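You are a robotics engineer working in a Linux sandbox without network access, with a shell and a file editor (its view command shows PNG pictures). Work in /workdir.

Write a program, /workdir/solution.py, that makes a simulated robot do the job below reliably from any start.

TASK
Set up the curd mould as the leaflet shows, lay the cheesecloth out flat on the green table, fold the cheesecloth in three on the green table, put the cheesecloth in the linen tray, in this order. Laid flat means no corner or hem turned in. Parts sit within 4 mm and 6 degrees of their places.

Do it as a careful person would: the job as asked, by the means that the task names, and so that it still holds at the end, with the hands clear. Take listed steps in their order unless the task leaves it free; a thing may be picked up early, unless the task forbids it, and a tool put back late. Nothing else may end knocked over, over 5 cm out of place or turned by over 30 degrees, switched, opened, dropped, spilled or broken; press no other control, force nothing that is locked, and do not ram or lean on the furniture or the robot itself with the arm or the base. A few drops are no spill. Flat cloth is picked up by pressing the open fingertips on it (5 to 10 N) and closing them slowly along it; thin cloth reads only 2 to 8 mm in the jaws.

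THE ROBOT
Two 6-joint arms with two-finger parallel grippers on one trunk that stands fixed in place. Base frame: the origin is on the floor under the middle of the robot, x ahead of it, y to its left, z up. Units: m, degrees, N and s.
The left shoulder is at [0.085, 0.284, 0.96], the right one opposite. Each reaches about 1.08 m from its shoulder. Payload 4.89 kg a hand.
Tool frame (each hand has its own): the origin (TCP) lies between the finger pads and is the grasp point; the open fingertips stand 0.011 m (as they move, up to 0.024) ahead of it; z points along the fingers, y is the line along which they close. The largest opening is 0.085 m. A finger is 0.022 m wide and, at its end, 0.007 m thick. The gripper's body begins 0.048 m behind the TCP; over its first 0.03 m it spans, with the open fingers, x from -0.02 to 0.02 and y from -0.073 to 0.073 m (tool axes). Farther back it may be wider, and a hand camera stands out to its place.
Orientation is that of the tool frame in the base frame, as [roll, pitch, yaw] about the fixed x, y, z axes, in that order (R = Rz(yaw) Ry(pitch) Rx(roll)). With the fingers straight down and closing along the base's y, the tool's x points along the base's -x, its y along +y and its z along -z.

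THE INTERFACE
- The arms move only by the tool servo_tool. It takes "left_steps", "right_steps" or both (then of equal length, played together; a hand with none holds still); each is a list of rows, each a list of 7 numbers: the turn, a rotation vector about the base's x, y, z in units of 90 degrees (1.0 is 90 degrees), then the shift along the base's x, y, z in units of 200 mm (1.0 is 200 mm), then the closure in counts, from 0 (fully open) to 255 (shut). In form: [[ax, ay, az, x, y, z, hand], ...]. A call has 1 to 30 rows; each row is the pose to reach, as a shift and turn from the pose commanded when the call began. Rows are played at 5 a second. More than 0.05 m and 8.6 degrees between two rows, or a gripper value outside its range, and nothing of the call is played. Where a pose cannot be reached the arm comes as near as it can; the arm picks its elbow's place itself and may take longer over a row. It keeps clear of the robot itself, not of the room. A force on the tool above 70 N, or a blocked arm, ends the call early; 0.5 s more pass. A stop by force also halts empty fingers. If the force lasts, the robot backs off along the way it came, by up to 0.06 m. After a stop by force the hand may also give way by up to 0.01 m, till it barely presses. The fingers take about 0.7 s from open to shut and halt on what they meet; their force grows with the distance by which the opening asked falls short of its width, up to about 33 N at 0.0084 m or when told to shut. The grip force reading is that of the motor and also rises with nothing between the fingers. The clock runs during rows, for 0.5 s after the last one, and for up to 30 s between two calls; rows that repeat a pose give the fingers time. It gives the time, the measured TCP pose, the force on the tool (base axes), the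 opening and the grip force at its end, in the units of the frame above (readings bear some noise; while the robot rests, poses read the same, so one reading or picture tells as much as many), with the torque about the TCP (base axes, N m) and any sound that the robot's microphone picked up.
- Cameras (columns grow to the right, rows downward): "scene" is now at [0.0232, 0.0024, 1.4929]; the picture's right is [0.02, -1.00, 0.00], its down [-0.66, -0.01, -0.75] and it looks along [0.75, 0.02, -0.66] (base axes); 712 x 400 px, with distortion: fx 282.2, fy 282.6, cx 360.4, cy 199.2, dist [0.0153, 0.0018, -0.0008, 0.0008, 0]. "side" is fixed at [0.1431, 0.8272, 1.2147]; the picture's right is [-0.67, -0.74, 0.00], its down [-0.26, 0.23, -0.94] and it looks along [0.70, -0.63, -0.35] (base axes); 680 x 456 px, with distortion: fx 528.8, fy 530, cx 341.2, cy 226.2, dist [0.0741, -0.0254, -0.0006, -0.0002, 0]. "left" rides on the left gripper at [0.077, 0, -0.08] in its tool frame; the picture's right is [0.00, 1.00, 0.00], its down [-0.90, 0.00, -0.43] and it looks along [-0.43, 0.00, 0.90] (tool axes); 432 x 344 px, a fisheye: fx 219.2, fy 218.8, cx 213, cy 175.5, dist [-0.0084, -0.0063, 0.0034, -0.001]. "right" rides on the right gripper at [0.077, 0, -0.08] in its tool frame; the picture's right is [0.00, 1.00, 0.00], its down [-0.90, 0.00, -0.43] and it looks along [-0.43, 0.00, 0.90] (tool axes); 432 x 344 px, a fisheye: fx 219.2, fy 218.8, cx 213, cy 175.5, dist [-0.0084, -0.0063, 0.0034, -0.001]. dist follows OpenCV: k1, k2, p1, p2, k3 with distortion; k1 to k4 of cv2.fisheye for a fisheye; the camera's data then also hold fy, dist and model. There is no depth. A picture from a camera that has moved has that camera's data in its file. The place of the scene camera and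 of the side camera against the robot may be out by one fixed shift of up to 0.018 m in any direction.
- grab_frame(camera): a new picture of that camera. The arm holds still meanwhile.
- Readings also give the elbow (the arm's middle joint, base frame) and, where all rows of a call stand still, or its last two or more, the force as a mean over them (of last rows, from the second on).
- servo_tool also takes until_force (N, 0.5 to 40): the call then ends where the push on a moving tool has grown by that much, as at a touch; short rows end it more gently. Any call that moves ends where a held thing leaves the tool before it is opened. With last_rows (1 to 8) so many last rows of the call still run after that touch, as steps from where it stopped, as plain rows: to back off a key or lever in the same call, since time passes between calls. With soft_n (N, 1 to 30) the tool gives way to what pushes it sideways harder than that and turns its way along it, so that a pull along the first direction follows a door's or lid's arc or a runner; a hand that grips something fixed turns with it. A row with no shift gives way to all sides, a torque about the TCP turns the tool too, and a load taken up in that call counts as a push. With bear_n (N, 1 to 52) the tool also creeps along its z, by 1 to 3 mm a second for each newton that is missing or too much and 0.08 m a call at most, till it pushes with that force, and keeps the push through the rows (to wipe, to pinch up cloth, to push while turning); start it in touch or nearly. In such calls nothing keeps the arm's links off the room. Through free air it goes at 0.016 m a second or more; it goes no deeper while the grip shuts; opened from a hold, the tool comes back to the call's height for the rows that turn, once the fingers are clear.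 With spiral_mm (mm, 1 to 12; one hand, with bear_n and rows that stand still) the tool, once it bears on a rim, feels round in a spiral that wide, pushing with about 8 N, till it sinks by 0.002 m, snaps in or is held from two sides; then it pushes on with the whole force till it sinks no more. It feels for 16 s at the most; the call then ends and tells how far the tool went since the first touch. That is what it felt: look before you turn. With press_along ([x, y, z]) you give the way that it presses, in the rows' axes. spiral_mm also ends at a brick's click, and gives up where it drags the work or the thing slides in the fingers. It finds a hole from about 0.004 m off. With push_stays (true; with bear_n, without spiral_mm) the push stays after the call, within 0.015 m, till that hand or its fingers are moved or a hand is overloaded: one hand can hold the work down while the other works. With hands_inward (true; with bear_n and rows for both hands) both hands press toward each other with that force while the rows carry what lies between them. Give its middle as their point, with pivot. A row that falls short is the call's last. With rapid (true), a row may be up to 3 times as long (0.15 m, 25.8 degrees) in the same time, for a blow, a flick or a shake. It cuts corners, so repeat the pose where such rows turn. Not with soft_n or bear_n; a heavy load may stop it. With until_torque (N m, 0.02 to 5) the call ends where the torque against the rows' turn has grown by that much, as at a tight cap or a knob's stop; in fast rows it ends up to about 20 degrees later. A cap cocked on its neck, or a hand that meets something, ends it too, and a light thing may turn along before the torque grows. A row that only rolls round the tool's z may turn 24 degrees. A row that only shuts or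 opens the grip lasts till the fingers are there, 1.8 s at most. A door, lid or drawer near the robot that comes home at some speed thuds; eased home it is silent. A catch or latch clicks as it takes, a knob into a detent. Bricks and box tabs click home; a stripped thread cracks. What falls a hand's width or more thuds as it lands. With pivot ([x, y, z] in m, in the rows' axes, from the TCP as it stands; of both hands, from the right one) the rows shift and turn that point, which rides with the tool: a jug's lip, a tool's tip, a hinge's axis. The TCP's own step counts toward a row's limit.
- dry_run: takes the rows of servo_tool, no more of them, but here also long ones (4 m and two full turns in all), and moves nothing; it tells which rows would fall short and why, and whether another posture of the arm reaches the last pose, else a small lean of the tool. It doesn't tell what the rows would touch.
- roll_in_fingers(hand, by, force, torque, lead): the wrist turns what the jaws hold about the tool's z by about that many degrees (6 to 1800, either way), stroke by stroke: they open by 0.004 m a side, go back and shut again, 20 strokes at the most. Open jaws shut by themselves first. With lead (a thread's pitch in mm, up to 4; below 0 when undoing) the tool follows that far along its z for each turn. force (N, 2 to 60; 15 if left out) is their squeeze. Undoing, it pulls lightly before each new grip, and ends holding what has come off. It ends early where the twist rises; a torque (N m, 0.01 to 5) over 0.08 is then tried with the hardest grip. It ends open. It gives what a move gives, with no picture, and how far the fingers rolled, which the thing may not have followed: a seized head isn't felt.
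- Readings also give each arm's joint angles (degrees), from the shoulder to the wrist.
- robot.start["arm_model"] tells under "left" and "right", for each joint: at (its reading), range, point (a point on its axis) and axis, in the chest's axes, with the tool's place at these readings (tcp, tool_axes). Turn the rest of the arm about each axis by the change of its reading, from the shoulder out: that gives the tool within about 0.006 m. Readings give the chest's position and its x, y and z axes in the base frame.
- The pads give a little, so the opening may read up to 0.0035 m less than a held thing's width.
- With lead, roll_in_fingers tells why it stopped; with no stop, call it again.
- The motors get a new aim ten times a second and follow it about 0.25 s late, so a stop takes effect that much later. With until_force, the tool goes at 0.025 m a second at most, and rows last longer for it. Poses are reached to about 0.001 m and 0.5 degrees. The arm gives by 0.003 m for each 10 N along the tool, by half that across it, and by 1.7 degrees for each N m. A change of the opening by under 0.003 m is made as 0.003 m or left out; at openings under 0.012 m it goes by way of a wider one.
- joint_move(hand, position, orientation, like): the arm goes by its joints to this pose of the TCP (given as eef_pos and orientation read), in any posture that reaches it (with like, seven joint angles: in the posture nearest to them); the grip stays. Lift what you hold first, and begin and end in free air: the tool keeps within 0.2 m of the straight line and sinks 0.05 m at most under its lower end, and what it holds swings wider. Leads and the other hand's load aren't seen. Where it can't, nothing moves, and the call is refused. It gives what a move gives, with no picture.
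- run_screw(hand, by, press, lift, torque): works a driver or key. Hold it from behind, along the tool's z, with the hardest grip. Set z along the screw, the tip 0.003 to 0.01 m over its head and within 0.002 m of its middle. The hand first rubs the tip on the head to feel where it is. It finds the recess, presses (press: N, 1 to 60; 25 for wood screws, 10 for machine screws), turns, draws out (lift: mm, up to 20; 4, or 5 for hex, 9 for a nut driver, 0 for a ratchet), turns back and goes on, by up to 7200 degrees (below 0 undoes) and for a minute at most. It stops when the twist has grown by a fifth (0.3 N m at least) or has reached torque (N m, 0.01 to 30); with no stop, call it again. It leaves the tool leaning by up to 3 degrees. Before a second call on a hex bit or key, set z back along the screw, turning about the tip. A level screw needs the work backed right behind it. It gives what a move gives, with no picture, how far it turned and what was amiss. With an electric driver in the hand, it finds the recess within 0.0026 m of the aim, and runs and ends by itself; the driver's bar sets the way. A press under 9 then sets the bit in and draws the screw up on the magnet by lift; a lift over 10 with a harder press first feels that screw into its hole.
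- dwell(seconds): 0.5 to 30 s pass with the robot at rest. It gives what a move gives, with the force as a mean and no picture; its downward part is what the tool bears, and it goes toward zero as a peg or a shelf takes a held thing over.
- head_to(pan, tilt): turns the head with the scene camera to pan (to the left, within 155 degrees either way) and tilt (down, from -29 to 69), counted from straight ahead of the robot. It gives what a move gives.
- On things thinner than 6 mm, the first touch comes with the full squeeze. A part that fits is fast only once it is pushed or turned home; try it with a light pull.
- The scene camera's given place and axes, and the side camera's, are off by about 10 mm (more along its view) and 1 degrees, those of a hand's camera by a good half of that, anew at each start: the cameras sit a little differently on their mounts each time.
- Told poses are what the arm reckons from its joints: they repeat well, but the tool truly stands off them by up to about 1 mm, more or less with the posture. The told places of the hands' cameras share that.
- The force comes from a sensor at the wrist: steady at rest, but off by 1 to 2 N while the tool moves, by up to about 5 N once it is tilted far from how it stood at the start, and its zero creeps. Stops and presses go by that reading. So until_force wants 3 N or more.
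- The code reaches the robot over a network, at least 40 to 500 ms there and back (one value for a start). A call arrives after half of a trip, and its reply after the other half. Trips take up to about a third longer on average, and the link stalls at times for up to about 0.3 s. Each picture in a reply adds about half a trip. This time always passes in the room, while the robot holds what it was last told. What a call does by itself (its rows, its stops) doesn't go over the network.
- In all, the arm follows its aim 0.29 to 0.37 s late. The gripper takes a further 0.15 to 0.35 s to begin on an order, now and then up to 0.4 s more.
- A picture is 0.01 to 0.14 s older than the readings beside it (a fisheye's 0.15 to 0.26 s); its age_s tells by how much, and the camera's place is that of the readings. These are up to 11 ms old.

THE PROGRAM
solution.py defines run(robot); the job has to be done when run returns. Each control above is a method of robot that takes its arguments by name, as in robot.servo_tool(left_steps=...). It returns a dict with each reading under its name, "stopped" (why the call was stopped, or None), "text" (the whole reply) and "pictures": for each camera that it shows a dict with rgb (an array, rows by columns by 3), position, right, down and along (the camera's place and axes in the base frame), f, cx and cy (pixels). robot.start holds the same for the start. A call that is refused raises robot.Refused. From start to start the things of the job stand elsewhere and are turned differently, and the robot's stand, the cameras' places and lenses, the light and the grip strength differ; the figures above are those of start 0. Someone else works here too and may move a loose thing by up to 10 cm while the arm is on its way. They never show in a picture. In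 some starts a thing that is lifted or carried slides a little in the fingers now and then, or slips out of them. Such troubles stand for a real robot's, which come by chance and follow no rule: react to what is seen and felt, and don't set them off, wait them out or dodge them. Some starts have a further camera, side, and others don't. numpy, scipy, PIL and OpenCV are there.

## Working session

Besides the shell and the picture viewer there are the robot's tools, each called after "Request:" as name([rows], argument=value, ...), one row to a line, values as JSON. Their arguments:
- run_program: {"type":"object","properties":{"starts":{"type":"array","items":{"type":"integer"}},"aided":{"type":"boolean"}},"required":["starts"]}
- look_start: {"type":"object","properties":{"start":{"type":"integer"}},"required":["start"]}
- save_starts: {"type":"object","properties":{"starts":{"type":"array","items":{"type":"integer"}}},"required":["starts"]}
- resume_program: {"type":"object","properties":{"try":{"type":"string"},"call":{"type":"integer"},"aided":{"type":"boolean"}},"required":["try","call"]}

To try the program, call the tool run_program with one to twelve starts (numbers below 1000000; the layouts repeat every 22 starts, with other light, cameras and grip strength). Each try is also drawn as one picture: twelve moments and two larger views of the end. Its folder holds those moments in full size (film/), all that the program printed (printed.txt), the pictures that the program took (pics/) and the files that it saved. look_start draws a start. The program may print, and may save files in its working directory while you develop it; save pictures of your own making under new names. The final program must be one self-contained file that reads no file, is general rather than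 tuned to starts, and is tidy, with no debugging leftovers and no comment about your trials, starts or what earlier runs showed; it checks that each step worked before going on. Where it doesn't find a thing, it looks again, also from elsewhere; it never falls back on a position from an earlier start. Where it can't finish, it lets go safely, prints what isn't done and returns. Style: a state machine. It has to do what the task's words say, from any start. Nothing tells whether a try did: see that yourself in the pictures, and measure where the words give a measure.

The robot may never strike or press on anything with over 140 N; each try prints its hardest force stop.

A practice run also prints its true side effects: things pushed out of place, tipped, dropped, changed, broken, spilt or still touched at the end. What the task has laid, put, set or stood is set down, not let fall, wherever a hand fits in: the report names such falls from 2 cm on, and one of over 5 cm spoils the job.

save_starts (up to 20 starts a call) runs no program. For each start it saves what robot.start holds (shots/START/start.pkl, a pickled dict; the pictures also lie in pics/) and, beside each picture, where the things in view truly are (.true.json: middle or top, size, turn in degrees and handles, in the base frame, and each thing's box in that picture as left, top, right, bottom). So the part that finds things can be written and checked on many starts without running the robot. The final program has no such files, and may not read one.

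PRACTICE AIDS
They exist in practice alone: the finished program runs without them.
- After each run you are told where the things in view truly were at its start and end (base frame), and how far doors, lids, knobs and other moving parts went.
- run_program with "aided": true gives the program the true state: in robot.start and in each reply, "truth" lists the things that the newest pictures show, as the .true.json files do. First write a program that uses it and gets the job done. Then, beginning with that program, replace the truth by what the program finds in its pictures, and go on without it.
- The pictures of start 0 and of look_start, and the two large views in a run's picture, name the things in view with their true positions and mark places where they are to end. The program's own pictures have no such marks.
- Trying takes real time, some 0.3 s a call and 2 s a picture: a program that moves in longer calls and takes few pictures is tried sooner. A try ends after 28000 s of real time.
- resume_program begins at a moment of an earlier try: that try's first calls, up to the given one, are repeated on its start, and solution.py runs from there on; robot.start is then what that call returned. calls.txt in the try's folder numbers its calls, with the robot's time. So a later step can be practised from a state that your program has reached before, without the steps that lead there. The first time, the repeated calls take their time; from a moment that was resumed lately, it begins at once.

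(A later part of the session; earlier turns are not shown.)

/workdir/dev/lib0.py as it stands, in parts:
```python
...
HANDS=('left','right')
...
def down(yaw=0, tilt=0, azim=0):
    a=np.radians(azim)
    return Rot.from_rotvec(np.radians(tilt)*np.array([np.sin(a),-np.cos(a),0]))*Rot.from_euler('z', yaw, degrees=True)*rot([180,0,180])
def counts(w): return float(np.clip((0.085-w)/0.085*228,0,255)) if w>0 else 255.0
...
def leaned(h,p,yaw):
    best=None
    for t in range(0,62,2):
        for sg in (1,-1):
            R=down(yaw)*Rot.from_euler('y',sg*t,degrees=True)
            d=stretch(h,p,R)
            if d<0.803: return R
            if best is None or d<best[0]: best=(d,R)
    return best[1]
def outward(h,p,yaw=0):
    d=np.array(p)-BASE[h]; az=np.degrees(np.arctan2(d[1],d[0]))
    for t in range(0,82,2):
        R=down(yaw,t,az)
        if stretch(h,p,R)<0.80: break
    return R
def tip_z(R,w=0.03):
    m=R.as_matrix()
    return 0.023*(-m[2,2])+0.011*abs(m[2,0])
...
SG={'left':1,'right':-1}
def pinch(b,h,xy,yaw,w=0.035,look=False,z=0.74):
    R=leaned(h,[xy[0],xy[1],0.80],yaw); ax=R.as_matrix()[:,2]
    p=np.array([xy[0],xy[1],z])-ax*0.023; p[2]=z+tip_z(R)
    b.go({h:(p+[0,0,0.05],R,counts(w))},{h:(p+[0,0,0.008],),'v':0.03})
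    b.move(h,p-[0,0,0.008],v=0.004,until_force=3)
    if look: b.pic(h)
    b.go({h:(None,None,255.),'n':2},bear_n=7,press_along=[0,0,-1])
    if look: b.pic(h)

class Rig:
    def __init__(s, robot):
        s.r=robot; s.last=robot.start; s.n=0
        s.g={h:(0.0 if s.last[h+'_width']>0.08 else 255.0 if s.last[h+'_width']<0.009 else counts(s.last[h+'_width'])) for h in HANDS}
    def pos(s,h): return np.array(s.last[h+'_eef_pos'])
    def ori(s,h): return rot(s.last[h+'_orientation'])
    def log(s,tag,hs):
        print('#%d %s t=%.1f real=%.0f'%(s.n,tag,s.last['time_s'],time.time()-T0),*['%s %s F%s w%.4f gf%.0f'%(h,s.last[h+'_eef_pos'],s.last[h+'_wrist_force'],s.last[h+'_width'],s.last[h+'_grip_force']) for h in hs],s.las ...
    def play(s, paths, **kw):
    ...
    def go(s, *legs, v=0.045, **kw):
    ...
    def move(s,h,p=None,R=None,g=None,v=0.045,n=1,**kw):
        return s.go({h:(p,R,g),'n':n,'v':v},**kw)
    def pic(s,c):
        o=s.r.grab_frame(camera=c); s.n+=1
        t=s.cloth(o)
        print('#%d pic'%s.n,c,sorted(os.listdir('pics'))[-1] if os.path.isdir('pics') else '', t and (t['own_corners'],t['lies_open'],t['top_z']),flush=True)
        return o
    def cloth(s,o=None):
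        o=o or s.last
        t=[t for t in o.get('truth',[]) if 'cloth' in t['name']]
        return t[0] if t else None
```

Request:
run_program(starts=[0,1,2,3,4,5,6,7,9,11,14,18], aided=true)

```text
start 0: the program ran to its end; ended at 23 s after 14 calls; force stops 0; side effects: yd cheese cloth is still touched; picture: runs/004_start0/film.png
truly, at the start (base frame, m): draining board middle [0.731, 0.243, 0.753], turned 31.0 degrees; white curd mould middle [0.887, 0.454, 0.769], turned -78.0 degrees; wooden follower middle [0.749, 0.444, 0.762], turned -129.0 degrees; cheesecloth middle [0.844, 0.016, 0.759], its own corners [[0.807, -0.012, 0.741], [0.858, -0.083, 0.742], [0.817, 0.095, 0.758], [0.823, 0.095, 0.741]], 19% lying open; green table top [0.875, 0.05, 0.74], turned -90.0 degrees; cheese tray top [0.825, -0.3, 0.746], turned -90.0 degrees; linen tray middle [0.825, -0.3, 0.755], turned -90.0 degrees; leaflet middle [1.064, 0.48, 0.873], turned -90.0 degrees
truly, at the end (base frame, m): draining board middle [0.731, 0.243, 0.753], turned 31.0 degrees; white curd mould middle [0.887, 0.454, 0.769], turned -78.0 degrees; wooden follower middle [0.749, 0.444, 0.762], turned -129.0 degrees; cheesecloth middle [0.728, 0.014, 0.751], its own corners [[0.762, -0.058, 0.741], [0.541, -0.004, 0.782], [0.808, -0.001, 0.744], [0.858, 0.054, 0.741]], 42% lying open; green table top [0.875, 0.05, 0.74], turned -90.0 degrees; cheese tray top [0.825, -0.3, 0.746], turned -90.0 degrees; linen tray middle [0.825, -0.3, 0.755], turned -90.0 degrees; leaflet middle [1.064, 0.48, 0.873], turned -90.0 degrees

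start 1: the program ran to its end; ended at 28 s after 14 calls; force stops 0; side effects: yd cheese board is still touched; yd cheese cloth is still touched; picture: runs/004_start1/film.png
truly, at the start (base frame, m): draining board middle [0.782, 0.137, 0.753], turned 11.0 degrees; white curd mould middle [0.85, 0.415, 0.769], turned -65.0 degrees; wooden follower middle [0.67, 0.398, 0.762], turned -133.0 degrees; cheesecloth middle [0.842, -0.098, 0.765], its own corners [[0.838, -0.041, 0.744], [0.825, -0.167, 0.742], [0.78, -0.096, 0.745], [0.864, -0.019, 0.741]], 17% lying open; cheese tray top [0.825, -0.45, 0.746], turned -90.0 degrees
truly, at the end (base frame, m): draining board middle [0.789, 0.137, 0.753], turned 9.0 degrees; white curd mould middle [0.85, 0.415, 0.769], turned -65.0 degrees; wooden follower middle [0.67, 0.398, 0.762], turned -133.0 degrees; cheesecloth middle [0.812, -0.178, 0.759], its own corners [[0.655, -0.188, 0.741], [0.75, -0.199, 0.74], [0.838, -0.071, 0.741], [0.851, -0.13, 0.75]], 29% lying open; green table top [0.875, -0.1, 0.74], turned -90.0 degrees; cheese tray top [0.825, -0.45, 0.746], turned -90.0 degrees; linen tray middle [0.825, -0.45, 0.755], turned -90.0 degrees

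start 2: the program ran to its end; ended at 29 s after 14 calls; force stops 0; side effects: yd cheese cloth is still touched; picture: runs/004_start2/film.png
truly, at the start (base frame, m): draining board middle [0.836, 0.204, 0.753], turned 157.0 degrees; white curd mould middle [0.814, 0.483, 0.769], turned -85.0 degrees; wooden follower middle [0.728, 0.359, 0.762], turned 10.0 degrees; cheesecloth middle [0.866, -0.111, 0.763], its own corners [[0.818, -0.105, 0.741], [0.893, -0.189, 0.744], [0.837, -0.107, 0.785], [0.871, -0.017, 0.741]], 18% lying open; green table top [0.875, -0.05, 0.74], turned -90.0 degrees; cheese tray top [0.825, -0.4, 0.746], turned -90.0 degrees
truly, at the end (base frame, m): draining board middle [0.836, 0.204, 0.753], turned 157.0 degrees; white curd mould middle [0.814, 0.483, 0.769], turned -85.0 degrees; wooden follower middle [0.728, 0.359, 0.762], turned 10.0 degrees; cheesecloth middle [0.69, -0.122, 0.749], its own corners [[0.868, -0.13, 0.741], [0.812, -0.179, 0.741], [0.538, -0.076, 0.738], [0.714, -0.055, 0.741]], 39% lying open; green table top [0.875, -0.05, 0.74], turned -90.0 degrees; cheese tray top [0.825, -0.4, 0.746], turned -90.0 degrees; linen tray middle [0.825, -0.4, 0.755], turned -90.0 degrees

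start 3: the program ran to its end; ended at 26 s after 14 calls; force stops 0; side effects: yd cheese cloth is still touched; picture: runs/004_start3/film.png
truly, at the start (base frame, m): draining board middle [0.822, 0.184, 0.753], turned 149.0 degrees; white curd mould middle [0.838, 0.501, 0.769], turned 128.0 degrees; wooden follower middle [0.851, 0.351, 0.762], turned 136.0 degrees; cheesecloth middle [0.88, -0.06, 0.767], its own corners [[0.822, -0.033, 0.746], [0.853, -0.125, 0.741], [0.807, -0.036, 0.767], [0.928, 0.02, 0.741]], 18% lying open; green table top [0.875, -0.05, 0.74], turned -90.0 degrees; cheese tray top [0.825, -0.4, 0.746], turned -90.0 degrees; leaflet middle [1.043, 0.362, 0.873], turned -89.0 degrees
truly, at the end (base frame, m): draining board middle [0.84, 0.186, 0.753], turned 153.0 degrees; white curd mould middle [0.838, 0.501, 0.769], turned 128.0 degrees; wooden follower middle [0.851, 0.351, 0.762], turned 136.0 degrees; cheesecloth middle [0.873, -0.143, 0.771], its own corners [[0.746, -0.129, 0.756], [0.755, -0.131, 0.757], [0.901, -0.056, 0.741], [0.954, -0.096, 0.771]], 26% lying open; green table top [0.875, -0.05, 0.74], turned -90.0 degrees; cheese tray top [0.825, -0.4, 0.746], turned -90.0 degrees; linen tray middle [0.825, -0.4, 0.755], turned -90.0 degrees

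start 4: the program ran to its end; ended at 26 s after 14 calls; force stops 0; side effects: none; picture: runs/004_start4/film.png
truly, at the start (base frame, m): draining board middle [0.828, 0.323, 0.753], turned -127.0 degrees; white curd mould middle [0.892, 0.504, 0.769], turned 167.0 degrees; wooden follower middle [0.745, 0.538, 0.762], turned 129.0 degrees; cheesecloth middle [0.856, 0.017, 0.767], its own corners [[0.807, 0.03, 0.741], [0.848, -0.06, 0.742], [0.791, -0.009, 0.766], [0.813, 0.089, 0.742]], 19% lying open; green table top [0.875, 0.05, 0.74], turned -90.0 degrees; cheese tray top [0.825, -0.3, 0.746], turned -90.0 degrees; linen tray middle [0.825, -0.3, 0.755], turned -90.0 degrees
truly, at the end (base frame, m): draining board middle [0.828, 0.323, 0.753], turned -127.0 degrees; white curd mould middle [0.892, 0.504, 0.769], turned 167.0 degrees; wooden follower middle [0.745, 0.538, 0.762], turned 129.0 degrees; cheesecloth middle [0.853, 0.032, 0.762], its own corners [[0.795, 0.035, 0.741], [0.84, -0.053, 0.741], [0.784, 0.014, 0.755], [0.828, 0.102, 0.741]], 20% lying open; cheese tray top [0.825, -0.3, 0.746], turned -90.0 degrees; linen tray middle [0.825, -0.3, 0.755], turned -90.0 degrees

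start 5: the program ran to its end; ended at 22 s after 14 calls; force stops 0; side effects: yd cheese cloth is still touched; picture: runs/004_start5/film.png
truly, at the start (base frame, m): draining board middle [0.855, 0.275, 0.753], turned -90.0 degrees; white curd mould middle [0.823, 0.419, 0.769], turned 2.0 degrees; wooden follower middle [0.686, 0.178, 0.762], turned 131.0 degrees; cheesecloth middle [0.798, 0.008, 0.762], its own corners [[0.741, 0.0, 0.746], [0.82, -0.087, 0.741], [0.773, 0.079, 0.784], [0.753, 0.078, 0.741]], 22% lying open; green table top [0.875, 0.0, 0.74], turned -90.0 degrees; cheese tray top [0.825, -0.35, 0.746], turned -90.0 degrees
truly, at the end (base frame, m): draining board middle [0.855, 0.275, 0.753], turned -90.0 degrees; white curd mould middle [0.823, 0.419, 0.769], turned 2.0 degrees; wooden follower middle [0.686, 0.178, 0.762], turned 131.0 degrees; cheesecloth middle [0.785, -0.053, 0.746], its own corners [[0.745, -0.186, 0.742], [0.977, -0.051, 0.763], [0.759, -0.189, 0.741], [0.602, 0.067, 0.761]], 46% lying open; green table top [0.875, 0.0, 0.74], turned -90.0 degrees; cheese tray top [0.825, -0.35, 0.746], turned -90.0 degrees; linen tray middle [0.825, -0.35, 0.755], turned -90.0 degrees; leaflet middle [1.042, 0.414, 0.873], turned -89.0 degrees

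start 6: the program ran to its end; ended at 26 s after 14 calls; force stops 0; side effects: yd cheese cloth is still touched; picture: runs/004_start6/film.png
truly, at the start (base frame, m): draining board middle [0.82, 0.232, 0.753], turned 97.0 degrees; white curd mould middle [0.868, 0.405, 0.769], turned 63.0 degrees; wooden follower middle [0.722, 0.391, 0.762], turned 154.0 degrees; cheesecloth middle [0.903, -0.052, 0.77], its own corners [[0.861, -0.022, 0.741], [0.869, -0.131, 0.741], [0.837, -0.041, 0.765], [0.945, 0.034, 0.74]], 19% lying open; green table top [0.875, 0.0, 0.74], turned -90.0 degrees; cheese tray top [0.825, -0.35, 0.746], turned -90.0 degrees; linen tray middle [0.825, -0.35, 0.755], turned -90.0 degrees
truly, at the end (base frame, m): draining board middle [0.82, 0.232, 0.753], turned 97.0 degrees; white curd mould middle [0.868, 0.405, 0.769], turned 63.0 degrees; wooden follower middle [0.722, 0.391, 0.762], turned 154.0 degrees; cheesecloth middle [0.687, -0.065, 0.754], its own corners [[0.793, -0.13, 0.741], [0.838, -0.141, 0.741], [0.58, -0.033, 0.741], [0.626, 0.01, 0.741]], 36% lying open; green table top [0.875, 0.0, 0.74], turned -90.0 degrees; cheese tray top [0.825, -0.35, 0.746], turned -90.0 degrees; linen tray middle [0.825, -0.35, 0.755], turned -90.0 degrees

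start 7: the program ran to its end; ended at 29 s after 14 calls; force stops 0; side effects: none; picture: runs/004_start7/film.png
truly, at the start (base frame, m): draining board middle [0.801, 0.2, 0.753], turned 104.0 degrees; white curd mould middle [0.894, 0.427, 0.769], turned -74.0 degrees; wooden follower middle [0.703, 0.457, 0.762], turned -18.0 degrees; cheesecloth middle [0.809, -0.016, 0.765], its own corners [[0.764, 0.0, 0.741], [0.803, -0.107, 0.741], [0.758, 0.011, 0.766], [0.833, 0.073, 0.741]], 17% lying open; cheese tray top [0.825, -0.35, 0.746], turned -90.0 degrees; linen tray middle [0.825, -0.35, 0.755], turned -90.0 degrees
truly, at the end (base frame, m): draining board middle [0.801, 0.2, 0.753], turned 104.0 degrees; white curd mould middle [0.894, 0.427, 0.769], turned -74.0 degrees; wooden follower middle [0.703, 0.457, 0.762], turned -18.0 degrees; cheesecloth middle [0.87, -0.014, 0.757], its own corners [[0.804, -0.039, 0.741], [0.957, -0.088, 0.741], [0.81, -0.01, 0.746], [0.818, 0.082, 0.741]], 26% lying open; green table top [0.875, 0.0, 0.74], turned -90.0 degrees; cheese tray top [0.825, -0.35, 0.746], turned -90.0 degrees; linen tray middle [0.825, -0.35, 0.755], turned -90.0 degrees

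start 9: the program ran to its end; ended at 27 s after 14 calls; force stops 0; side effects: yd cheese cloth is still touched; picture: runs/004_start9/film.png
truly, at the start (base frame, m): draining board middle [0.734, 0.157, 0.753], turned 156.0 degrees; white curd mould middle [0.868, 0.35, 0.769], turned -110.0 degrees; wooden follower middle [0.68, 0.341, 0.762], turned 108.0 degrees; cheesecloth middle [0.815, -0.152, 0.762], its own corners [[0.777, -0.109, 0.741], [0.793, -0.23, 0.741], [0.79, -0.097, 0.766], [0.82, -0.076, 0.742]], 17% lying open; green table top [0.875, -0.1, 0.74], turned -90.0 degrees; cheese tray top [0.825, -0.45, 0.746], turned -90.0 degrees; linen tray middle [0.825, -0.45, 0.755], turned -90.0 degrees
truly, at the end (base frame, m): draining board middle [0.734, 0.157, 0.753], turned 156.0 degrees; white curd mould middle [0.868, 0.35, 0.769], turned -110.0 degrees; wooden follower middle [0.68, 0.341, 0.762], turned 108.0 degrees; cheesecloth middle [0.814, -0.172, 0.754], its own corners [[0.665, -0.139, 0.746], [0.679, -0.199, 0.742], [0.886, -0.184, 0.775], [0.826, -0.189, 0.741]], 30% lying open; green table top [0.875, -0.1, 0.74], turned -90.0 degrees; cheese tray top [0.825, -0.45, 0.746], turned -90.0 degrees; linen tray middle [0.825, -0.45, 0.755], turned -90.0 degrees

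start 11: the program ran to its end; ended at 26 s after 14 calls; force stops 0; side effects: yd cheese cloth is still touched; picture: runs/004_start11/film.png
truly, at the start (base frame, m): draining board middle [0.745, 0.308, 0.753], turned -97.0 degrees; white curd mould middle [0.862, 0.515, 0.769], turned -90.0 degrees; wooden follower middle [0.689, 0.489, 0.762], turned 34.0 degrees; cheesecloth middle [0.908, 0.031, 0.766], its own corners [[0.875, 0.059, 0.741], [0.913, -0.052, 0.741], [0.851, 0.03, 0.749], [0.899, 0.14, 0.741]], 18% lying open; green table top [0.875, 0.05, 0.74], turned -90.0 degrees; cheese tray top [0.825, -0.3, 0.746], turned -90.0 degrees; linen tray middle [0.825, -0.3, 0.755], turned -90.0 degrees
truly, at the end (base frame, m): draining board middle [0.745, 0.308, 0.753], turned -97.0 degrees; white curd mould middle [0.862, 0.515, 0.769], turned -90.0 degrees; wooden follower middle [0.689, 0.489, 0.762], turned 34.0 degrees; cheesecloth middle [0.94, 0.045, 0.763], its own corners [[0.891, 0.03, 0.745], [0.974, -0.036, 0.741], [0.891, -0.013, 0.763], [0.896, 0.145, 0.741]], 20% lying open; green table top [0.875, 0.05, 0.74], turned -90.0 degrees; cheese tray top [0.825, -0.3, 0.746], turned -90.0 degrees; linen tray middle [0.825, -0.3, 0.755], turned -90.0 degrees; leaflet middle [1.045, 0.363, 0.873], turned -89.0 degrees

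start 14: the program ran to its end; ended at 24 s after 14 calls; force stops 0; side effects: yd cheese cloth is still touched; picture: runs/004_start14/film.png
truly, at the start (base frame, m): draining board middle [0.721, 0.244, 0.753], turned 109.0 degrees; white curd mould middle [0.881, 0.366, 0.769], turned 167.0 degrees; wooden follower middle [0.658, 0.414, 0.762], turned 109.0 degrees; cheesecloth middle [0.857, 0.0, 0.759], its own corners [[0.801, -0.007, 0.741], [0.882, -0.084, 0.741], [0.875, 0.108, 0.746], [0.814, 0.073, 0.741]], 23% lying open; green table top [0.875, 0.0, 0.74], turned -90.0 degrees; cheese tray top [0.825, -0.35, 0.746], turned -90.0 degrees; linen tray middle [0.825, -0.35, 0.755], turned -90.0 degrees
truly, at the end (base frame, m): draining board middle [0.721, 0.244, 0.753], turned 109.0 degrees; white curd mould middle [0.881, 0.366, 0.769], turned 167.0 degrees; wooden follower middle [0.658, 0.414, 0.762], turned 109.0 degrees; cheesecloth middle [0.678, -0.087, 0.753], its own corners [[0.753, -0.061, 0.741], [0.853, -0.156, 0.741], [0.745, -0.041, 0.747], [0.509, -0.088, 0.773]], 38% lying open; green table top [0.875, 0.0, 0.74], turned -90.0 degrees; cheese tray top [0.825, -0.35, 0.746], turned -90.0 degrees; linen tray middle [0.825, -0.35, 0.755], turned -90.0 degrees

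start 18: the program ran to its end; ended at 26 s after 14 calls; force stops 0; side effects: yd cheese cloth is still touched; picture: runs/004_start18/film.png
truly, at the start (base frame, m): draining board middle [0.783, 0.132, 0.753], turned 96.0 degrees; white curd mould middle [0.869, 0.338, 0.769], turned -97.0 degrees; wooden follower middle [0.742, 0.317, 0.762], turned -46.0 degrees; cheesecloth middle [0.873, -0.1, 0.764], its own corners [[0.84, -0.074, 0.741], [0.857, -0.18, 0.742], [0.776, -0.09, 0.741], [0.924, 0.001, 0.741]], 20% lying open; green table top [0.875, -0.05, 0.74], turned -90.0 degrees; cheese tray top [0.825, -0.4, 0.746], turned -90.0 degrees; linen tray middle [0.825, -0.4, 0.755], turned -90.0 degrees
truly, at the end (base frame, m): draining board middle [0.783, 0.132, 0.753], turned 96.0 degrees; white curd mould middle [0.869, 0.338, 0.769], turned -97.0 degrees; wooden follower middle [0.742, 0.317, 0.762], turned -46.0 degrees; cheesecloth middle [0.703, -0.124, 0.756], its own corners [[0.793, -0.144, 0.741], [0.833, -0.216, 0.741], [0.633, -0.01, 0.741], [0.63, -0.033, 0.742]], 31% lying open; green table top [0.875, -0.05, 0.74], turned -90.0 degrees; cheese tray top [0.825, -0.4, 0.746], turned -90.0 degrees; linen tray middle [0.825, -0.4, 0.755], turned -90.0 degrees
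```

```bash
cd /workdir; cat > dev/sheet.py <<'EOF'
"""sheet.py RUN out.png cols [filter...] : contact sheet of a batch's pictures (one row per start)"""
import sys,glob,cv2,numpy as np,re
def tile(f,W=240,H=200):
    im=cv2.imread(f)
    if 'scene' in f: im=im[100:300,240:480]
    elif 'side' in f: im=im[:,60:620]
    else: im=im[:300,36:396]
    im=cv2.resize(im,(W,H),interpolation=cv2.INTER_AREA)
    cv2.putText(im,f.split('start')[1].split('/')[0]+':'+f.split('/')[-1][:-4],(2,12),0,0.42,(0,255,255),1)
    return im
if __name__=='__main__':
    run=sys.argv[1]; idx=eval(sys.argv[2]); per=int(sys.argv[3]) if len(sys.argv)>3 else 1
    ds=sorted(glob.glob(f'runs/{run}_start*'),key=lambda d:int(d.split('start')[1]))
    if len(sys.argv)>4: ds=[d for d in ds if d.split('start')[1] in sys.argv[4].split(',')]
    rows=[]
    for d in ds:
        fs=[f for f in sorted(glob.glob(d+'/pics/*.png')) if '/000_' not in f]
        rows.append(np.hstack([tile(fs[i]) if -len(fs)<=i<len(fs) else np.zeros((200,240,3),np.uint8) for i in idx]))
    while len(rows)%per: rows.append(rows[0]*0)
    cv2.imwrite('v/a.png',np.vstack([np.hstack(rows[i:i+per]) for i in range(0,len(rows),per)]))
EOF
python3 dev/sheet.py 004 "[1,3,6]" 2; grep -h 'play' runs/004_start{1,4,7,11}/log.txt | cut -c1-190; tail -qn1 runs/004*/calls.txt | wc -l; for r in runs/004*; do grep play $r/log.txt | tail -1 | cut -c1-30; done | tr '\n' ' '
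```

```text
#1 play t=2.8 real=4 left [0.8334, -0.0228, 0.8995] F[0.5, -0.4, -0.7] w0.0851 gf0 right [0.5496, -0.45, 1.0805] F[-0.2, 0.4, 0.1] w0.0851 gf0 
#3 play t=5.1 real=12 left [0.8616, -0.0226, 0.7719] F[0.3, -0.4, -0.2] w0.0409 gf0 
#4 play t=6.8 real=23 left [0.8622, -0.0229, 0.7649] F[-0.2, 0.2, 1.5] w0.0409 gf0 stopped in row 5 (left hand): the force on the tool changed by as much as was asked; the commanded pose now
#6 play t=14.7 real=65 left [0.8621, -0.0228, 0.7661] F[1.5, -1.0, 6.5] w0.0024 gf3 
#8 play t=18.5 real=91 left [0.7197, -0.1549, 1.2349] F[-0.5, -0.1, -2.9] w0.0018 gf30 
#10 play t=24.9 real=130 left [0.8987, -0.1588, 0.8043] F[-2.5, 1.4, -5.9] w0.0018 gf30 stopped in row 27 (left hand): the arm was blocked (forearm on something outside); the commanded pose 
#13 play t=27.9 real=144 right [0.8007, -0.3545, 0.9993] F[-0.6, -0.2, 0.2] w0.0851 gf0 
#1 play t=3.2 real=5 left [0.7849, 0.0854, 0.8994] F[-0.6, 0.2, 0.3] w0.0853 gf0 right [0.55, -0.4505, 1.0797] F[-0.2, 0.2, 0.0] w0.0853 gf0 
#3 play t=5.1 real=13 left [0.8152, 0.0863, 0.7717] F[-0.4, 0.0, 0.5] w0.0404 gf0 
#4 play t=6.7 real=23 left [0.8155, 0.0851, 0.7632] F[-0.2, 0.3, 1.3] w0.0404 gf0 stopped in row 5 (left hand): the force on the tool changed by as much as was asked; the commanded pose now 
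#6 play t=14.2 real=65 left [0.8157, 0.0849, 0.7647] F[0.6, -1.6, 6.5] w0.0000 gf23 
#8 play t=17.6 real=77 left [0.719, -0.0045, 1.237] F[-0.4, -1.3, -0.9] w0.0000 gf24 
#10 play t=23.2 real=88 left [0.5508, -0.0052, 0.7995] F[0.1, 0.0, -0.3] w0.0000 gf23 
#13 play t=25.9 real=97 right [0.7998, -0.2045, 0.9995] F[0.3, -0.3, -0.2] w0.0853 gf0 
#1 play t=2.4 real=3 left [0.8021, 0.0681, 0.8996] F[-0.3, 0.0, 0.0] w0.0852 gf0 right [0.5496, -0.4506, 1.0802] F[-0.5, 0.7, -0.3] w0.0852 gf0 
#3 play t=4.7 real=13 left [0.8322, 0.0702, 0.7712] F[-0.1, 0.5, 0.8] w0.0408 gf0 
#4 play t=6.4 real=21 left [0.8324, 0.07, 0.7651] F[0.1, 0.6, 1.8] w0.0408 gf0 stopped in row 4 (left hand): the force on the tool changed by as much as was asked; the commanded pose now lie
#6 play t=13.9 real=54 left [0.8323, 0.0691, 0.7664] F[-0.7, -0.5, 7.1] w0.0005 gf2 
#8 play t=17.9 real=62 left [0.7195, -0.0545, 1.237] F[0.3, 1.0, 0.2] w0.0000 gf0 
#10 play t=24.6 real=75 left [0.9798, -0.055, 0.7894] F[0.1, 1.9, 1.2] w0.0000 gf0 
#13 play t=28.8 real=81 right [0.7998, -0.2557, 0.9999] F[-0.4, 0.0, -0.3] w0.0852 gf0 
#1 play t=4.4 real=6 left [0.8689, 0.1357, 0.8998] F[-0.1, -0.3, 0.0] w0.0851 gf0 right [0.5502, -0.4501, 1.0794] F[0.5, 0.8, -0.3] w0.0851 gf0 
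#3 play t=6.7 real=13 left [0.8996, 0.1366, 0.7712] F[0.5, 0.1, 0.8] w0.0403 gf0 
#4 play t=8.5 real=22 left [0.8998, 0.1365, 0.7646] F[0.0, -0.8, 1.8] w0.0403 gf1 stopped in row 5 (left hand): the force on the tool changed by as much as was asked; the commanded pose now 
#6 play t=11.2 real=38 left [0.8999, 0.1357, 0.7656] F[0.7, 0.1, 7.3] w0.0000 gf29 
#8 play t=15.1 real=53 left [0.7196, -0.0043, 1.2364] F[0.0, -0.5, 0.8] w0.0000 gf29 
#10 play t=21.9 real=74 left [0.9797, -0.0049, 0.7903] F[-0.2, 0.0, 1.7] w0.0000 gf30 
#13 play t=25.4 real=96 right [0.7997, -0.2042, 0.9994] F[0.1, 0.3, 0.3] w0.0851 gf0 
12
#13 play t=23.2 real=82 left [ #13 play t=27.9 real=144 right #13 play t=25.4 real=96 right  #13 play t=23.8 real=112 right #13 play t=26.1 real=89 right  #13 play t=28.6 real=127 right #13 play t=26.1 real=109 right #13 play t=25.9 real=97 right  #13 play t=21.4 real=81 left [ #13 play t=25.8 real=118 right #13 play t=28.8 real=81 right  #13 play t=27.0 real=114 right 
```

View /workdir/v/a.png

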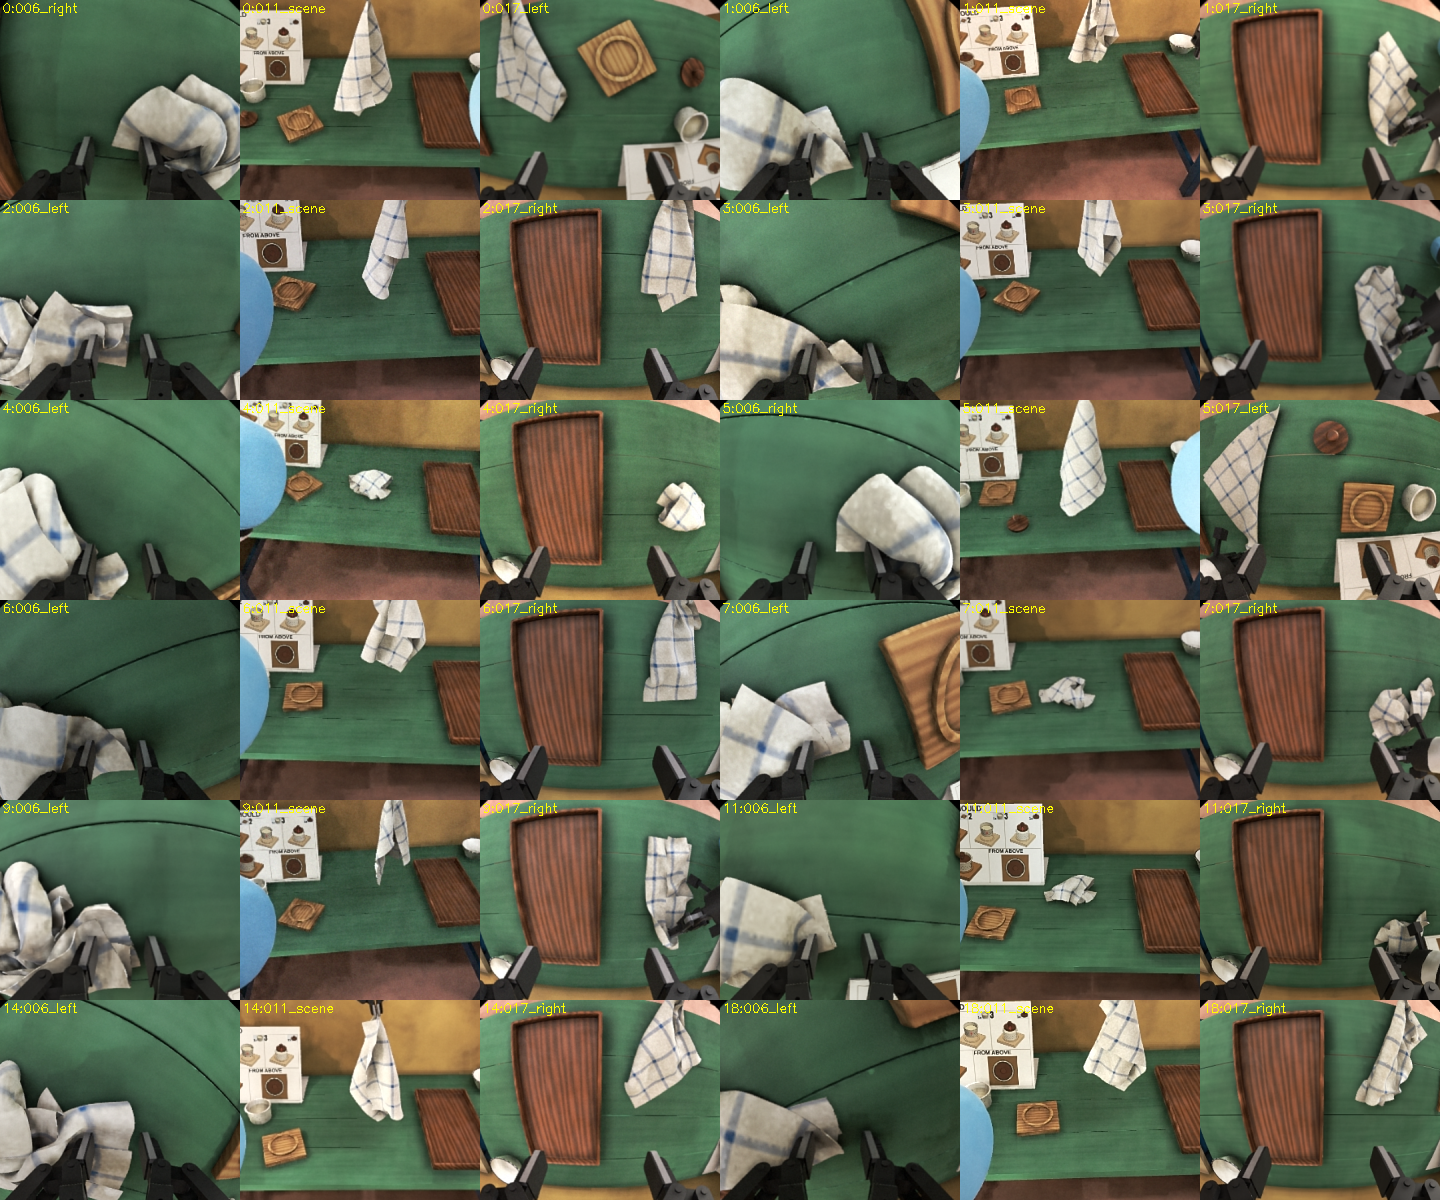

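```bash
cd /workdir; stat -c '%n %w %y' runs/004*/log.txt | awk '{print $1,substr($3,1,8),substr($6,1,8)}'; ls runs/004_start7/pics | tr '\n' ' '; grep -h '#6 play' runs/004*/log.txt | cut -c1-110;  grep -h '#8 play' runs/004*/log.txt | cut -c1-150; python3 -c "
import cv2,numpy as np
a=[cv2.resize(cv2.imread(n),None,fx=1.6,fy=1.6,interpolation=cv2.INTER_CUBIC) for n in ['runs/004_start5/pics/017_left.png','runs/004_start0/pics/017_left.png']]
cv2.imwrite('v/a.png',np.hstack(a))"
```

```text
runs/004_start0/log.txt 02:08:55 02:10:18
runs/004_start1/log.txt 02:07:53 02:10:19
runs/004_start11/log.txt 02:07:55 02:09:34
runs/004_start14/log.txt 02:07:56 02:09:50
runs/004_start18/log.txt 02:08:57 02:10:27
runs/004_start2/log.txt 02:07:51 02:09:59
runs/004_start3/log.txt 02:08:53 02:10:43
runs/004_start4/log.txt 02:07:55 02:09:33
runs/004_start5/log.txt 02:08:52 02:10:14
runs/004_start6/log.txt 02:07:53 02:09:52
runs/004_start7/log.txt 02:08:54 02:10:17
runs/004_start9/log.txt 02:08:54 02:10:49
000_left.json 000_left.png 000_right.json 000_right.png 000_scene.json 000_scene.png 000_side.json 000_side.png 002_left.json 002_left.png 006_left.json 006_left.png 009_left.json 009_left.png 011_scene.json 011_scene.png 014_scene.json 014_scene.png 015_left.json 015_left.png 017_right.json 017_right.png #6 play t=9.7 real=38 right [0.8576, -0.0784, 0.7654] F[1.0, 1.5, 7.6] w0.0013 gf34 
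#6 play t=14.7 real=65 left [0.8621, -0.0228, 0.7661] F[1.5, -1.0, 6.5] w0.0024 gf3 
#6 play t=11.2 real=38 left [0.8999, 0.1357, 0.7656] F[0.7, 0.1, 7.3] w0.0000 gf29 
#6 play t=11.2 real=46 left [0.8174, 0.0693, 0.7673] F[0.5, 1.0, 8.8] w0.0084 gf35 
#6 play t=14.4 real=48 left [0.9173, -0.0006, 0.7673] F[-0.8, -0.2, 6.2] w0.0023 gf4 
#6 play t=14.9 real=64 left [0.8694, -0.0213, 0.7676] F[0.4, -1.0, 7.2] w0.0033 gf7 
#6 play t=12.8 real=50 left [0.9218, 0.0181, 0.767] F[-1.0, 1.1, 7.6] w0.0023 gf18 
#6 play t=14.2 real=65 left [0.8157, 0.0849, 0.7647] F[0.6, -1.6, 6.5] w0.0000 gf23 
#6 play t=8.5 real=33 right [0.8196, -0.0829, 0.7653] F[-1.4, -0.6, 7.3] w0.0016 gf8 
#6 play t=13.3 real=54 left [0.9384, 0.0327, 0.7673] F[-0.6, 0.0, 6.6] w0.0040 gf4 
#6 play t=13.9 real=54 left [0.8323, 0.0691, 0.7664] F[-0.7, -0.5, 7.1] w0.0005 gf2 
#6 play t=15.1 real=57 left [0.819, -0.0816, 0.7661] F[-1.0, 1.4, 7.3] w0.0029 gf9 
#8 play t=13.0 real=52 right [0.7194, -0.0053, 1.2362] F[0.4, 0.2, -0.1] w0.0013 gf32 
#8 play t=18.5 real=91 left [0.7197, -0.1549, 1.2349] F[-0.5, -0.1, -2.9] w0.0018 gf30 
#8 play t=15.1 real=53 left [0.7196, -0.0043, 1.2364] F[0.0, -0.5, 0.8] w0.0000 gf29 
#8 play t=14.6 real=70 left [0.7183, -0.0554, 1.2355] F[0.0, 0.2, -0.3] w0.0019 gf12 
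#8 play t=17.9 real=61 left [0.7197, -0.1044, 1.235] F[0.1, -0.2, -0.8] w0.0020 gf4 
#8 play t=18.6 real=87 left [0.7195, -0.1046, 1.2359] F[1.2, -1.4, -0.6] w0.0023 gf4 
#8 play t=16.2 real=64 left [0.7194, -0.1046, 1.2349] F[0.0, 1.1, -0.6] w0.0023 gf18 
#8 play t=17.6 real=77 left [0.719, -0.0045, 1.237] F[-0.4, -1.3, -0.9] w0.0000 gf24 
#8 play t=11.9 real=49 right [0.7188, -0.0554, 1.2364] F[0.3, -0.3, -0.3] w0.0016 gf7 
#8 play t=16.8 real=76 left [0.7193, -0.0546, 1.2352] F[0.8, 1.2, -0.2] w0.0020 gf20 
#8 play t=17.9 real=62 left [0.7195, -0.0545, 1.237] F[0.3, 1.0, 0.2] w0.0000 gf0 
#8 play t=18.4 real=72 left [0.7196, -0.1548, 1.2368] F[0.0, 1.6, 0.2] w0.0029 gf8 
```

View /workdir/v/a.png

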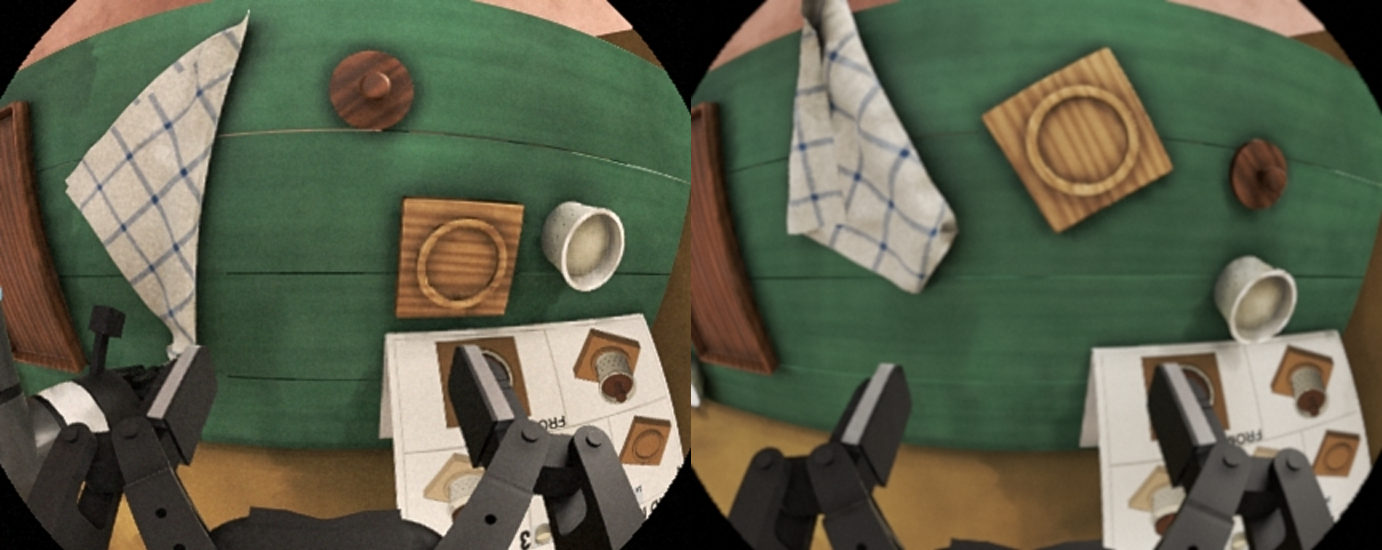

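```bash
cd /workdir; python3 - <<'EOF'
s=open('dev/lib0.py').read()
i=s.index('def pinch(b,h'); j=s.index('class Rig')
s=s[:i]+'''def pinch(b,spec,w=0.035,z=0.74,force=7,rows=2):
    """spec: hand -> (xy, yaw)"""
    up={};lo={}
    for h,(xy,yaw) in spec.items():
        R=leaned(h,[xy[0],xy[1],0.80],yaw); ax=R.as_matrix()[:,2]
        p=np.array([xy[0],xy[1],z])-ax*0.023; p[2]=z+tip_z(R)
        up[h]=(p+[0,0,0.04],R,counts(w)); lo[h]=(p+[0,0,0.003],)
    b.go(up,{**lo,'v':0.02})
    b.go({**{h:() for h in spec},'n':3},{**{h:(None,None,255.) for h in spec},'n':rows},bear_n=force,press_along=[0,0,-1])
def truth(b,name):
    return [t for t in b.last['truth'] if t['name']==name][0]
'''+s[j:]
s=s.replace("for t in range(0,82,2):","for t in range(0,52,2):").replace("for t in range(0,62,2):","for t in range(0,32,2):")
open('dev/lib0.py','w').write(s)
EOF
cat > dev/e4.py <<'EOF'
def run(robot):
    b=Rig(robot); b.pic('scene')
    oc=np.array(b.cloth()['own_corners']); yc=-0.02
    b.move('right',[0.50,-0.10,0.82],down())
    b.pic('scene')
    oc=np.array(b.cloth()['own_corners'])
    q=[0.76,0.0,0.92]; b.move('left',q,down()); b.pic('left')
    pinch(b,{'left':(oc[0,:2]+[-0.012,0.005],-30)})
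    b.pic('left')
    b.go({'left':(b.pos('left')+[0,0,0.05],),'right':()},{'left':([0.7,yc+0.13,1.1],down(0)),'right':([0.7,yc-0.13,1.1],down(0))})
    b.pic('scene');b.pic('side')
    b.go({'left':([0.7,yc+0.17,1.1],),'right':([0.7,yc-0.17,1.1],),'v':0.004},until_force=3)
    b.pic('scene');b.pic('side')
    s=(b.pos('left')[1]-b.pos('right')[1])/2-0.004
    def both(x,z,**k):
        return {**{h:([x,yc+SG[h]*s,z],outward(h,[x,yc+SG[h]*s,z])) for h in HANDS},**k}
    b.go(both(0.53,1.1),both(0.53,0.95),both(0.60,0.80),both(0.88,0.785,v=0.03),both(0.895,0.772,v=0.01))
    b.pic('scene');b.pic('side')
    b.go({h:(None,None,counts(0.03)) for h in HANDS},{h:(b.pos(h)+[0,0,0.06],) for h in HANDS})
    b.go({'right':([0.6,-0.4,1.05],down(),0),'left':([0.79,yc,0.98],down(),0)})
    b.pic('left');b.pic('scene');b.pic('side')
EOF
cat dev/lib0.py dev/e4.py > solution.py
```

```text
(no output)
```

Request:
resume_program(try="004_start0", call=14, aided=true)

```text
start 0: the program ran to its end; ended at 55 s after 22 calls; force stops 0; side effects: none; picture: runs/005_start0/film.png
truly, at the start (base frame, m): draining board middle [0.731, 0.243, 0.753], turned 31.0 degrees; white curd mould middle [0.887, 0.454, 0.769], turned -78.0 degrees; wooden follower middle [0.749, 0.444, 0.762], turned -129.0 degrees; cheesecloth middle [0.844, 0.016, 0.759], its own corners [[0.807, -0.012, 0.741], [0.858, -0.083, 0.742], [0.817, 0.095, 0.758], [0.823, 0.095, 0.741]], 19% lying open; green table top [0.875, 0.05, 0.74], turned -90.0 degrees; cheese tray top [0.825, -0.3, 0.746], turned -90.0 degrees; linen tray middle [0.825, -0.3, 0.755], turned -90.0 degrees; leaflet middle [1.064, 0.48, 0.873], turned -90.0 degrees
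truly, at the end (base frame, m): draining board middle [0.731, 0.243, 0.753], turned 31.0 degrees; white curd mould middle [0.887, 0.454, 0.769], turned -78.0 degrees; wooden follower middle [0.749, 0.444, 0.762], turned -129.0 degrees; cheesecloth middle [0.801, 0.034, 0.744], its own corners [[0.609, -0.061, 0.747], [0.909, -0.146, 0.744], [0.845, 0.142, 0.756], [0.702, 0.152, 0.763]], 77% lying open; green table top [0.875, 0.05, 0.74], turned -90.0 degrees; cheese tray top [0.825, -0.3, 0.746], turned -90.0 degrees; linen tray middle [0.825, -0.3, 0.755], turned -90.0 degrees
```

```bash
cd /workdir; ls runs | tail -2; cut -c1-230 runs/005*/log.txt; cat > dev/strip.py <<'EOF'
"""strip.py RUNDIR [first last] : all pictures of one try"""
import sys,glob,cv2,numpy as np
d=glob.glob('runs/'+sys.argv[1])[0]
fs=[f for f in sorted(glob.glob(d+'/pics/*.png')) if '/000_' not in f]
if len(sys.argv)>2: fs=eval('fs['+sys.argv[2]+']')
T=[]
for f in fs:
    im=cv2.imread(f)
    if 'scene' in f: im=im[70:310,210:510]
    elif 'side' in f: im=im[:,55:625]
    im=cv2.resize(im,(360,288),interpolation=cv2.INTER_AREA)
    cv2.putText(im,f.split('/')[-1][:-4],(2,12),0,0.42,(0,255,255),1); T.append(im)
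while len(T)%4: T.append(T[0]*0)
cv2.imwrite('v/a.png',np.vstack([np.hstack(T[i:i+4]) for i in range(0,len(T),4)]))
EOF
python3 dev/strip.py '005*' 2:
```

```text
004_start9
005_start0
#1 pic scene 019_scene.png ([[0.762, -0.058, 0.741], [0.541, -0.004, 0.782], [0.808, -0.001, 0.744], [0.858, 0.054, 0.741]], 0.42, 0.782)
#2 play t=25.0 real=111 right [0.4999, -0.1002, 0.8203] F[0.2, 0.6, 0.0] w0.0013 gf32 
#3 pic scene 021_scene.png ([[0.71, -0.076, 0.741], [0.491, -0.1, 0.803], [0.738, -0.01, 0.743], [0.77, 0.059, 0.741]], 0.41, 0.803)
#4 play t=27.0 real=122 left [0.7587, -0.0001, 0.9199] F[0.3, 0.1, -0.3] w0.0853 gf0 
#5 pic left 023_left.png ([[0.71, -0.076, 0.741], [0.491, -0.1, 0.803], [0.738, -0.01, 0.743], [0.77, 0.059, 0.741]], 0.41, 0.803)
#6 play t=30.0 real=135 left [0.6992, -0.0716, 0.7659] F[0.5, 0.2, 1.8] w0.0400 gf0 
#7 play t=37.6 real=166 left [0.6999, -0.0715, 0.7669] F[0.7, 0.5, 6.4] w0.0025 gf7 
#8 pic left 027_left.png ([[0.708, -0.08, 0.74], [0.491, -0.099, 0.803], [0.72, -0.035, 0.744], [0.767, 0.053, 0.741]], 0.42, 0.803)
#9 play t=40.6 real=182 left [0.6991, 0.1099, 1.0968] F[0.3, -2.1, -0.5] w0.0020 gf6 right [0.6999, -0.1499, 1.1003] F[-0.1, 1.5, -0.2] w0.0013 gf33 
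#10 pic scene 029_scene.png ([[0.673, -0.082, 0.795], [0.691, -0.149, 1.083], [0.732, 0.116, 1.033], [0.766, 0.095, 0.86]], 0.13, 1.086)
#11 pic side 030_side.png ([[0.667, -0.081, 0.795], [0.691, -0.149, 1.083], [0.732, 0.115, 1.033], [0.744, 0.054, 0.865]], 0.14, 1.085)
#12 play t=42.4 real=191 left [0.6996, 0.1141, 1.0975] F[0.4, -3.8, 0.1] w0.0025 gf7 right [0.6991, -0.1534, 1.1004] F[0.1, 3.6, 0.0] w0.0013 gf33 stopped in row 3 (right hand): the force on the tool changed by as much as was aske
#13 pic scene 032_scene.png ([[0.662, -0.081, 0.799], [0.69, -0.153, 1.083], [0.73, 0.111, 1.032], [0.75, 0.08, 0.86]], 0.15, 1.086)
#14 pic side 033_side.png ([[0.665, -0.083, 0.8], [0.69, -0.153, 1.083], [0.73, 0.111, 1.032], [0.757, 0.089, 0.858]], 0.16, 1.086)
#15 play t=48.5 real=219 left [0.8945, 0.1099, 0.772] F[-0.3, -2.0, 2.2] w0.0020 gf6 right [0.8957, -0.1503, 0.7718] F[-0.4, 2.2, 0.3] w0.0013 gf33 
#16 pic scene 036_scene.png ([[0.61, -0.06, 0.747], [0.887, -0.15, 0.754], [0.882, 0.133, 0.744], [0.701, 0.152, 0.763]], 0.73, 0.764)
#17 pic side 037_side.png ([[0.61, -0.06, 0.747], [0.887, -0.15, 0.754], [0.882, 0.133, 0.744], [0.701, 0.152, 0.763]], 0.73, 0.764)
#18 play t=51.0 real=233 left [0.8948, 0.11, 0.8317] F[-0.3, -0.3, 0.6] w0.0360 gf0 right [0.8961, -0.1503, 0.8321] F[-0.4, 0.3, 0.4] w0.0365 gf0 
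#19 play t=54.6 real=241 left [0.7907, -0.0195, 0.9796] F[-0.6, 0.2, 0.3] w0.0848 gf0 right [0.5996, -0.4006, 1.0496] F[0.1, 0.4, 0.1] w0.0853 gf0 
#20 pic left 041_left.png ([[0.609, -0.061, 0.747], [0.909, -0.146, 0.744], [0.845, 0.142, 0.756], [0.702, 0.152, 0.763]], 0.77, 0.765)
#21 pic scene 042_scene.png ([[0.609, -0.061, 0.747], [0.909, -0.146, 0.744], [0.845, 0.142, 0.756], [0.702, 0.152, 0.763]], 0.77, 0.765)
#22 pic side 043_side.png ([[0.609, -0.061, 0.747], [0.909, -0.146, 0.744], [0.845, 0.142, 0.756], [0.702, 0.152, 0.763]], 0.77, 0.765)
```

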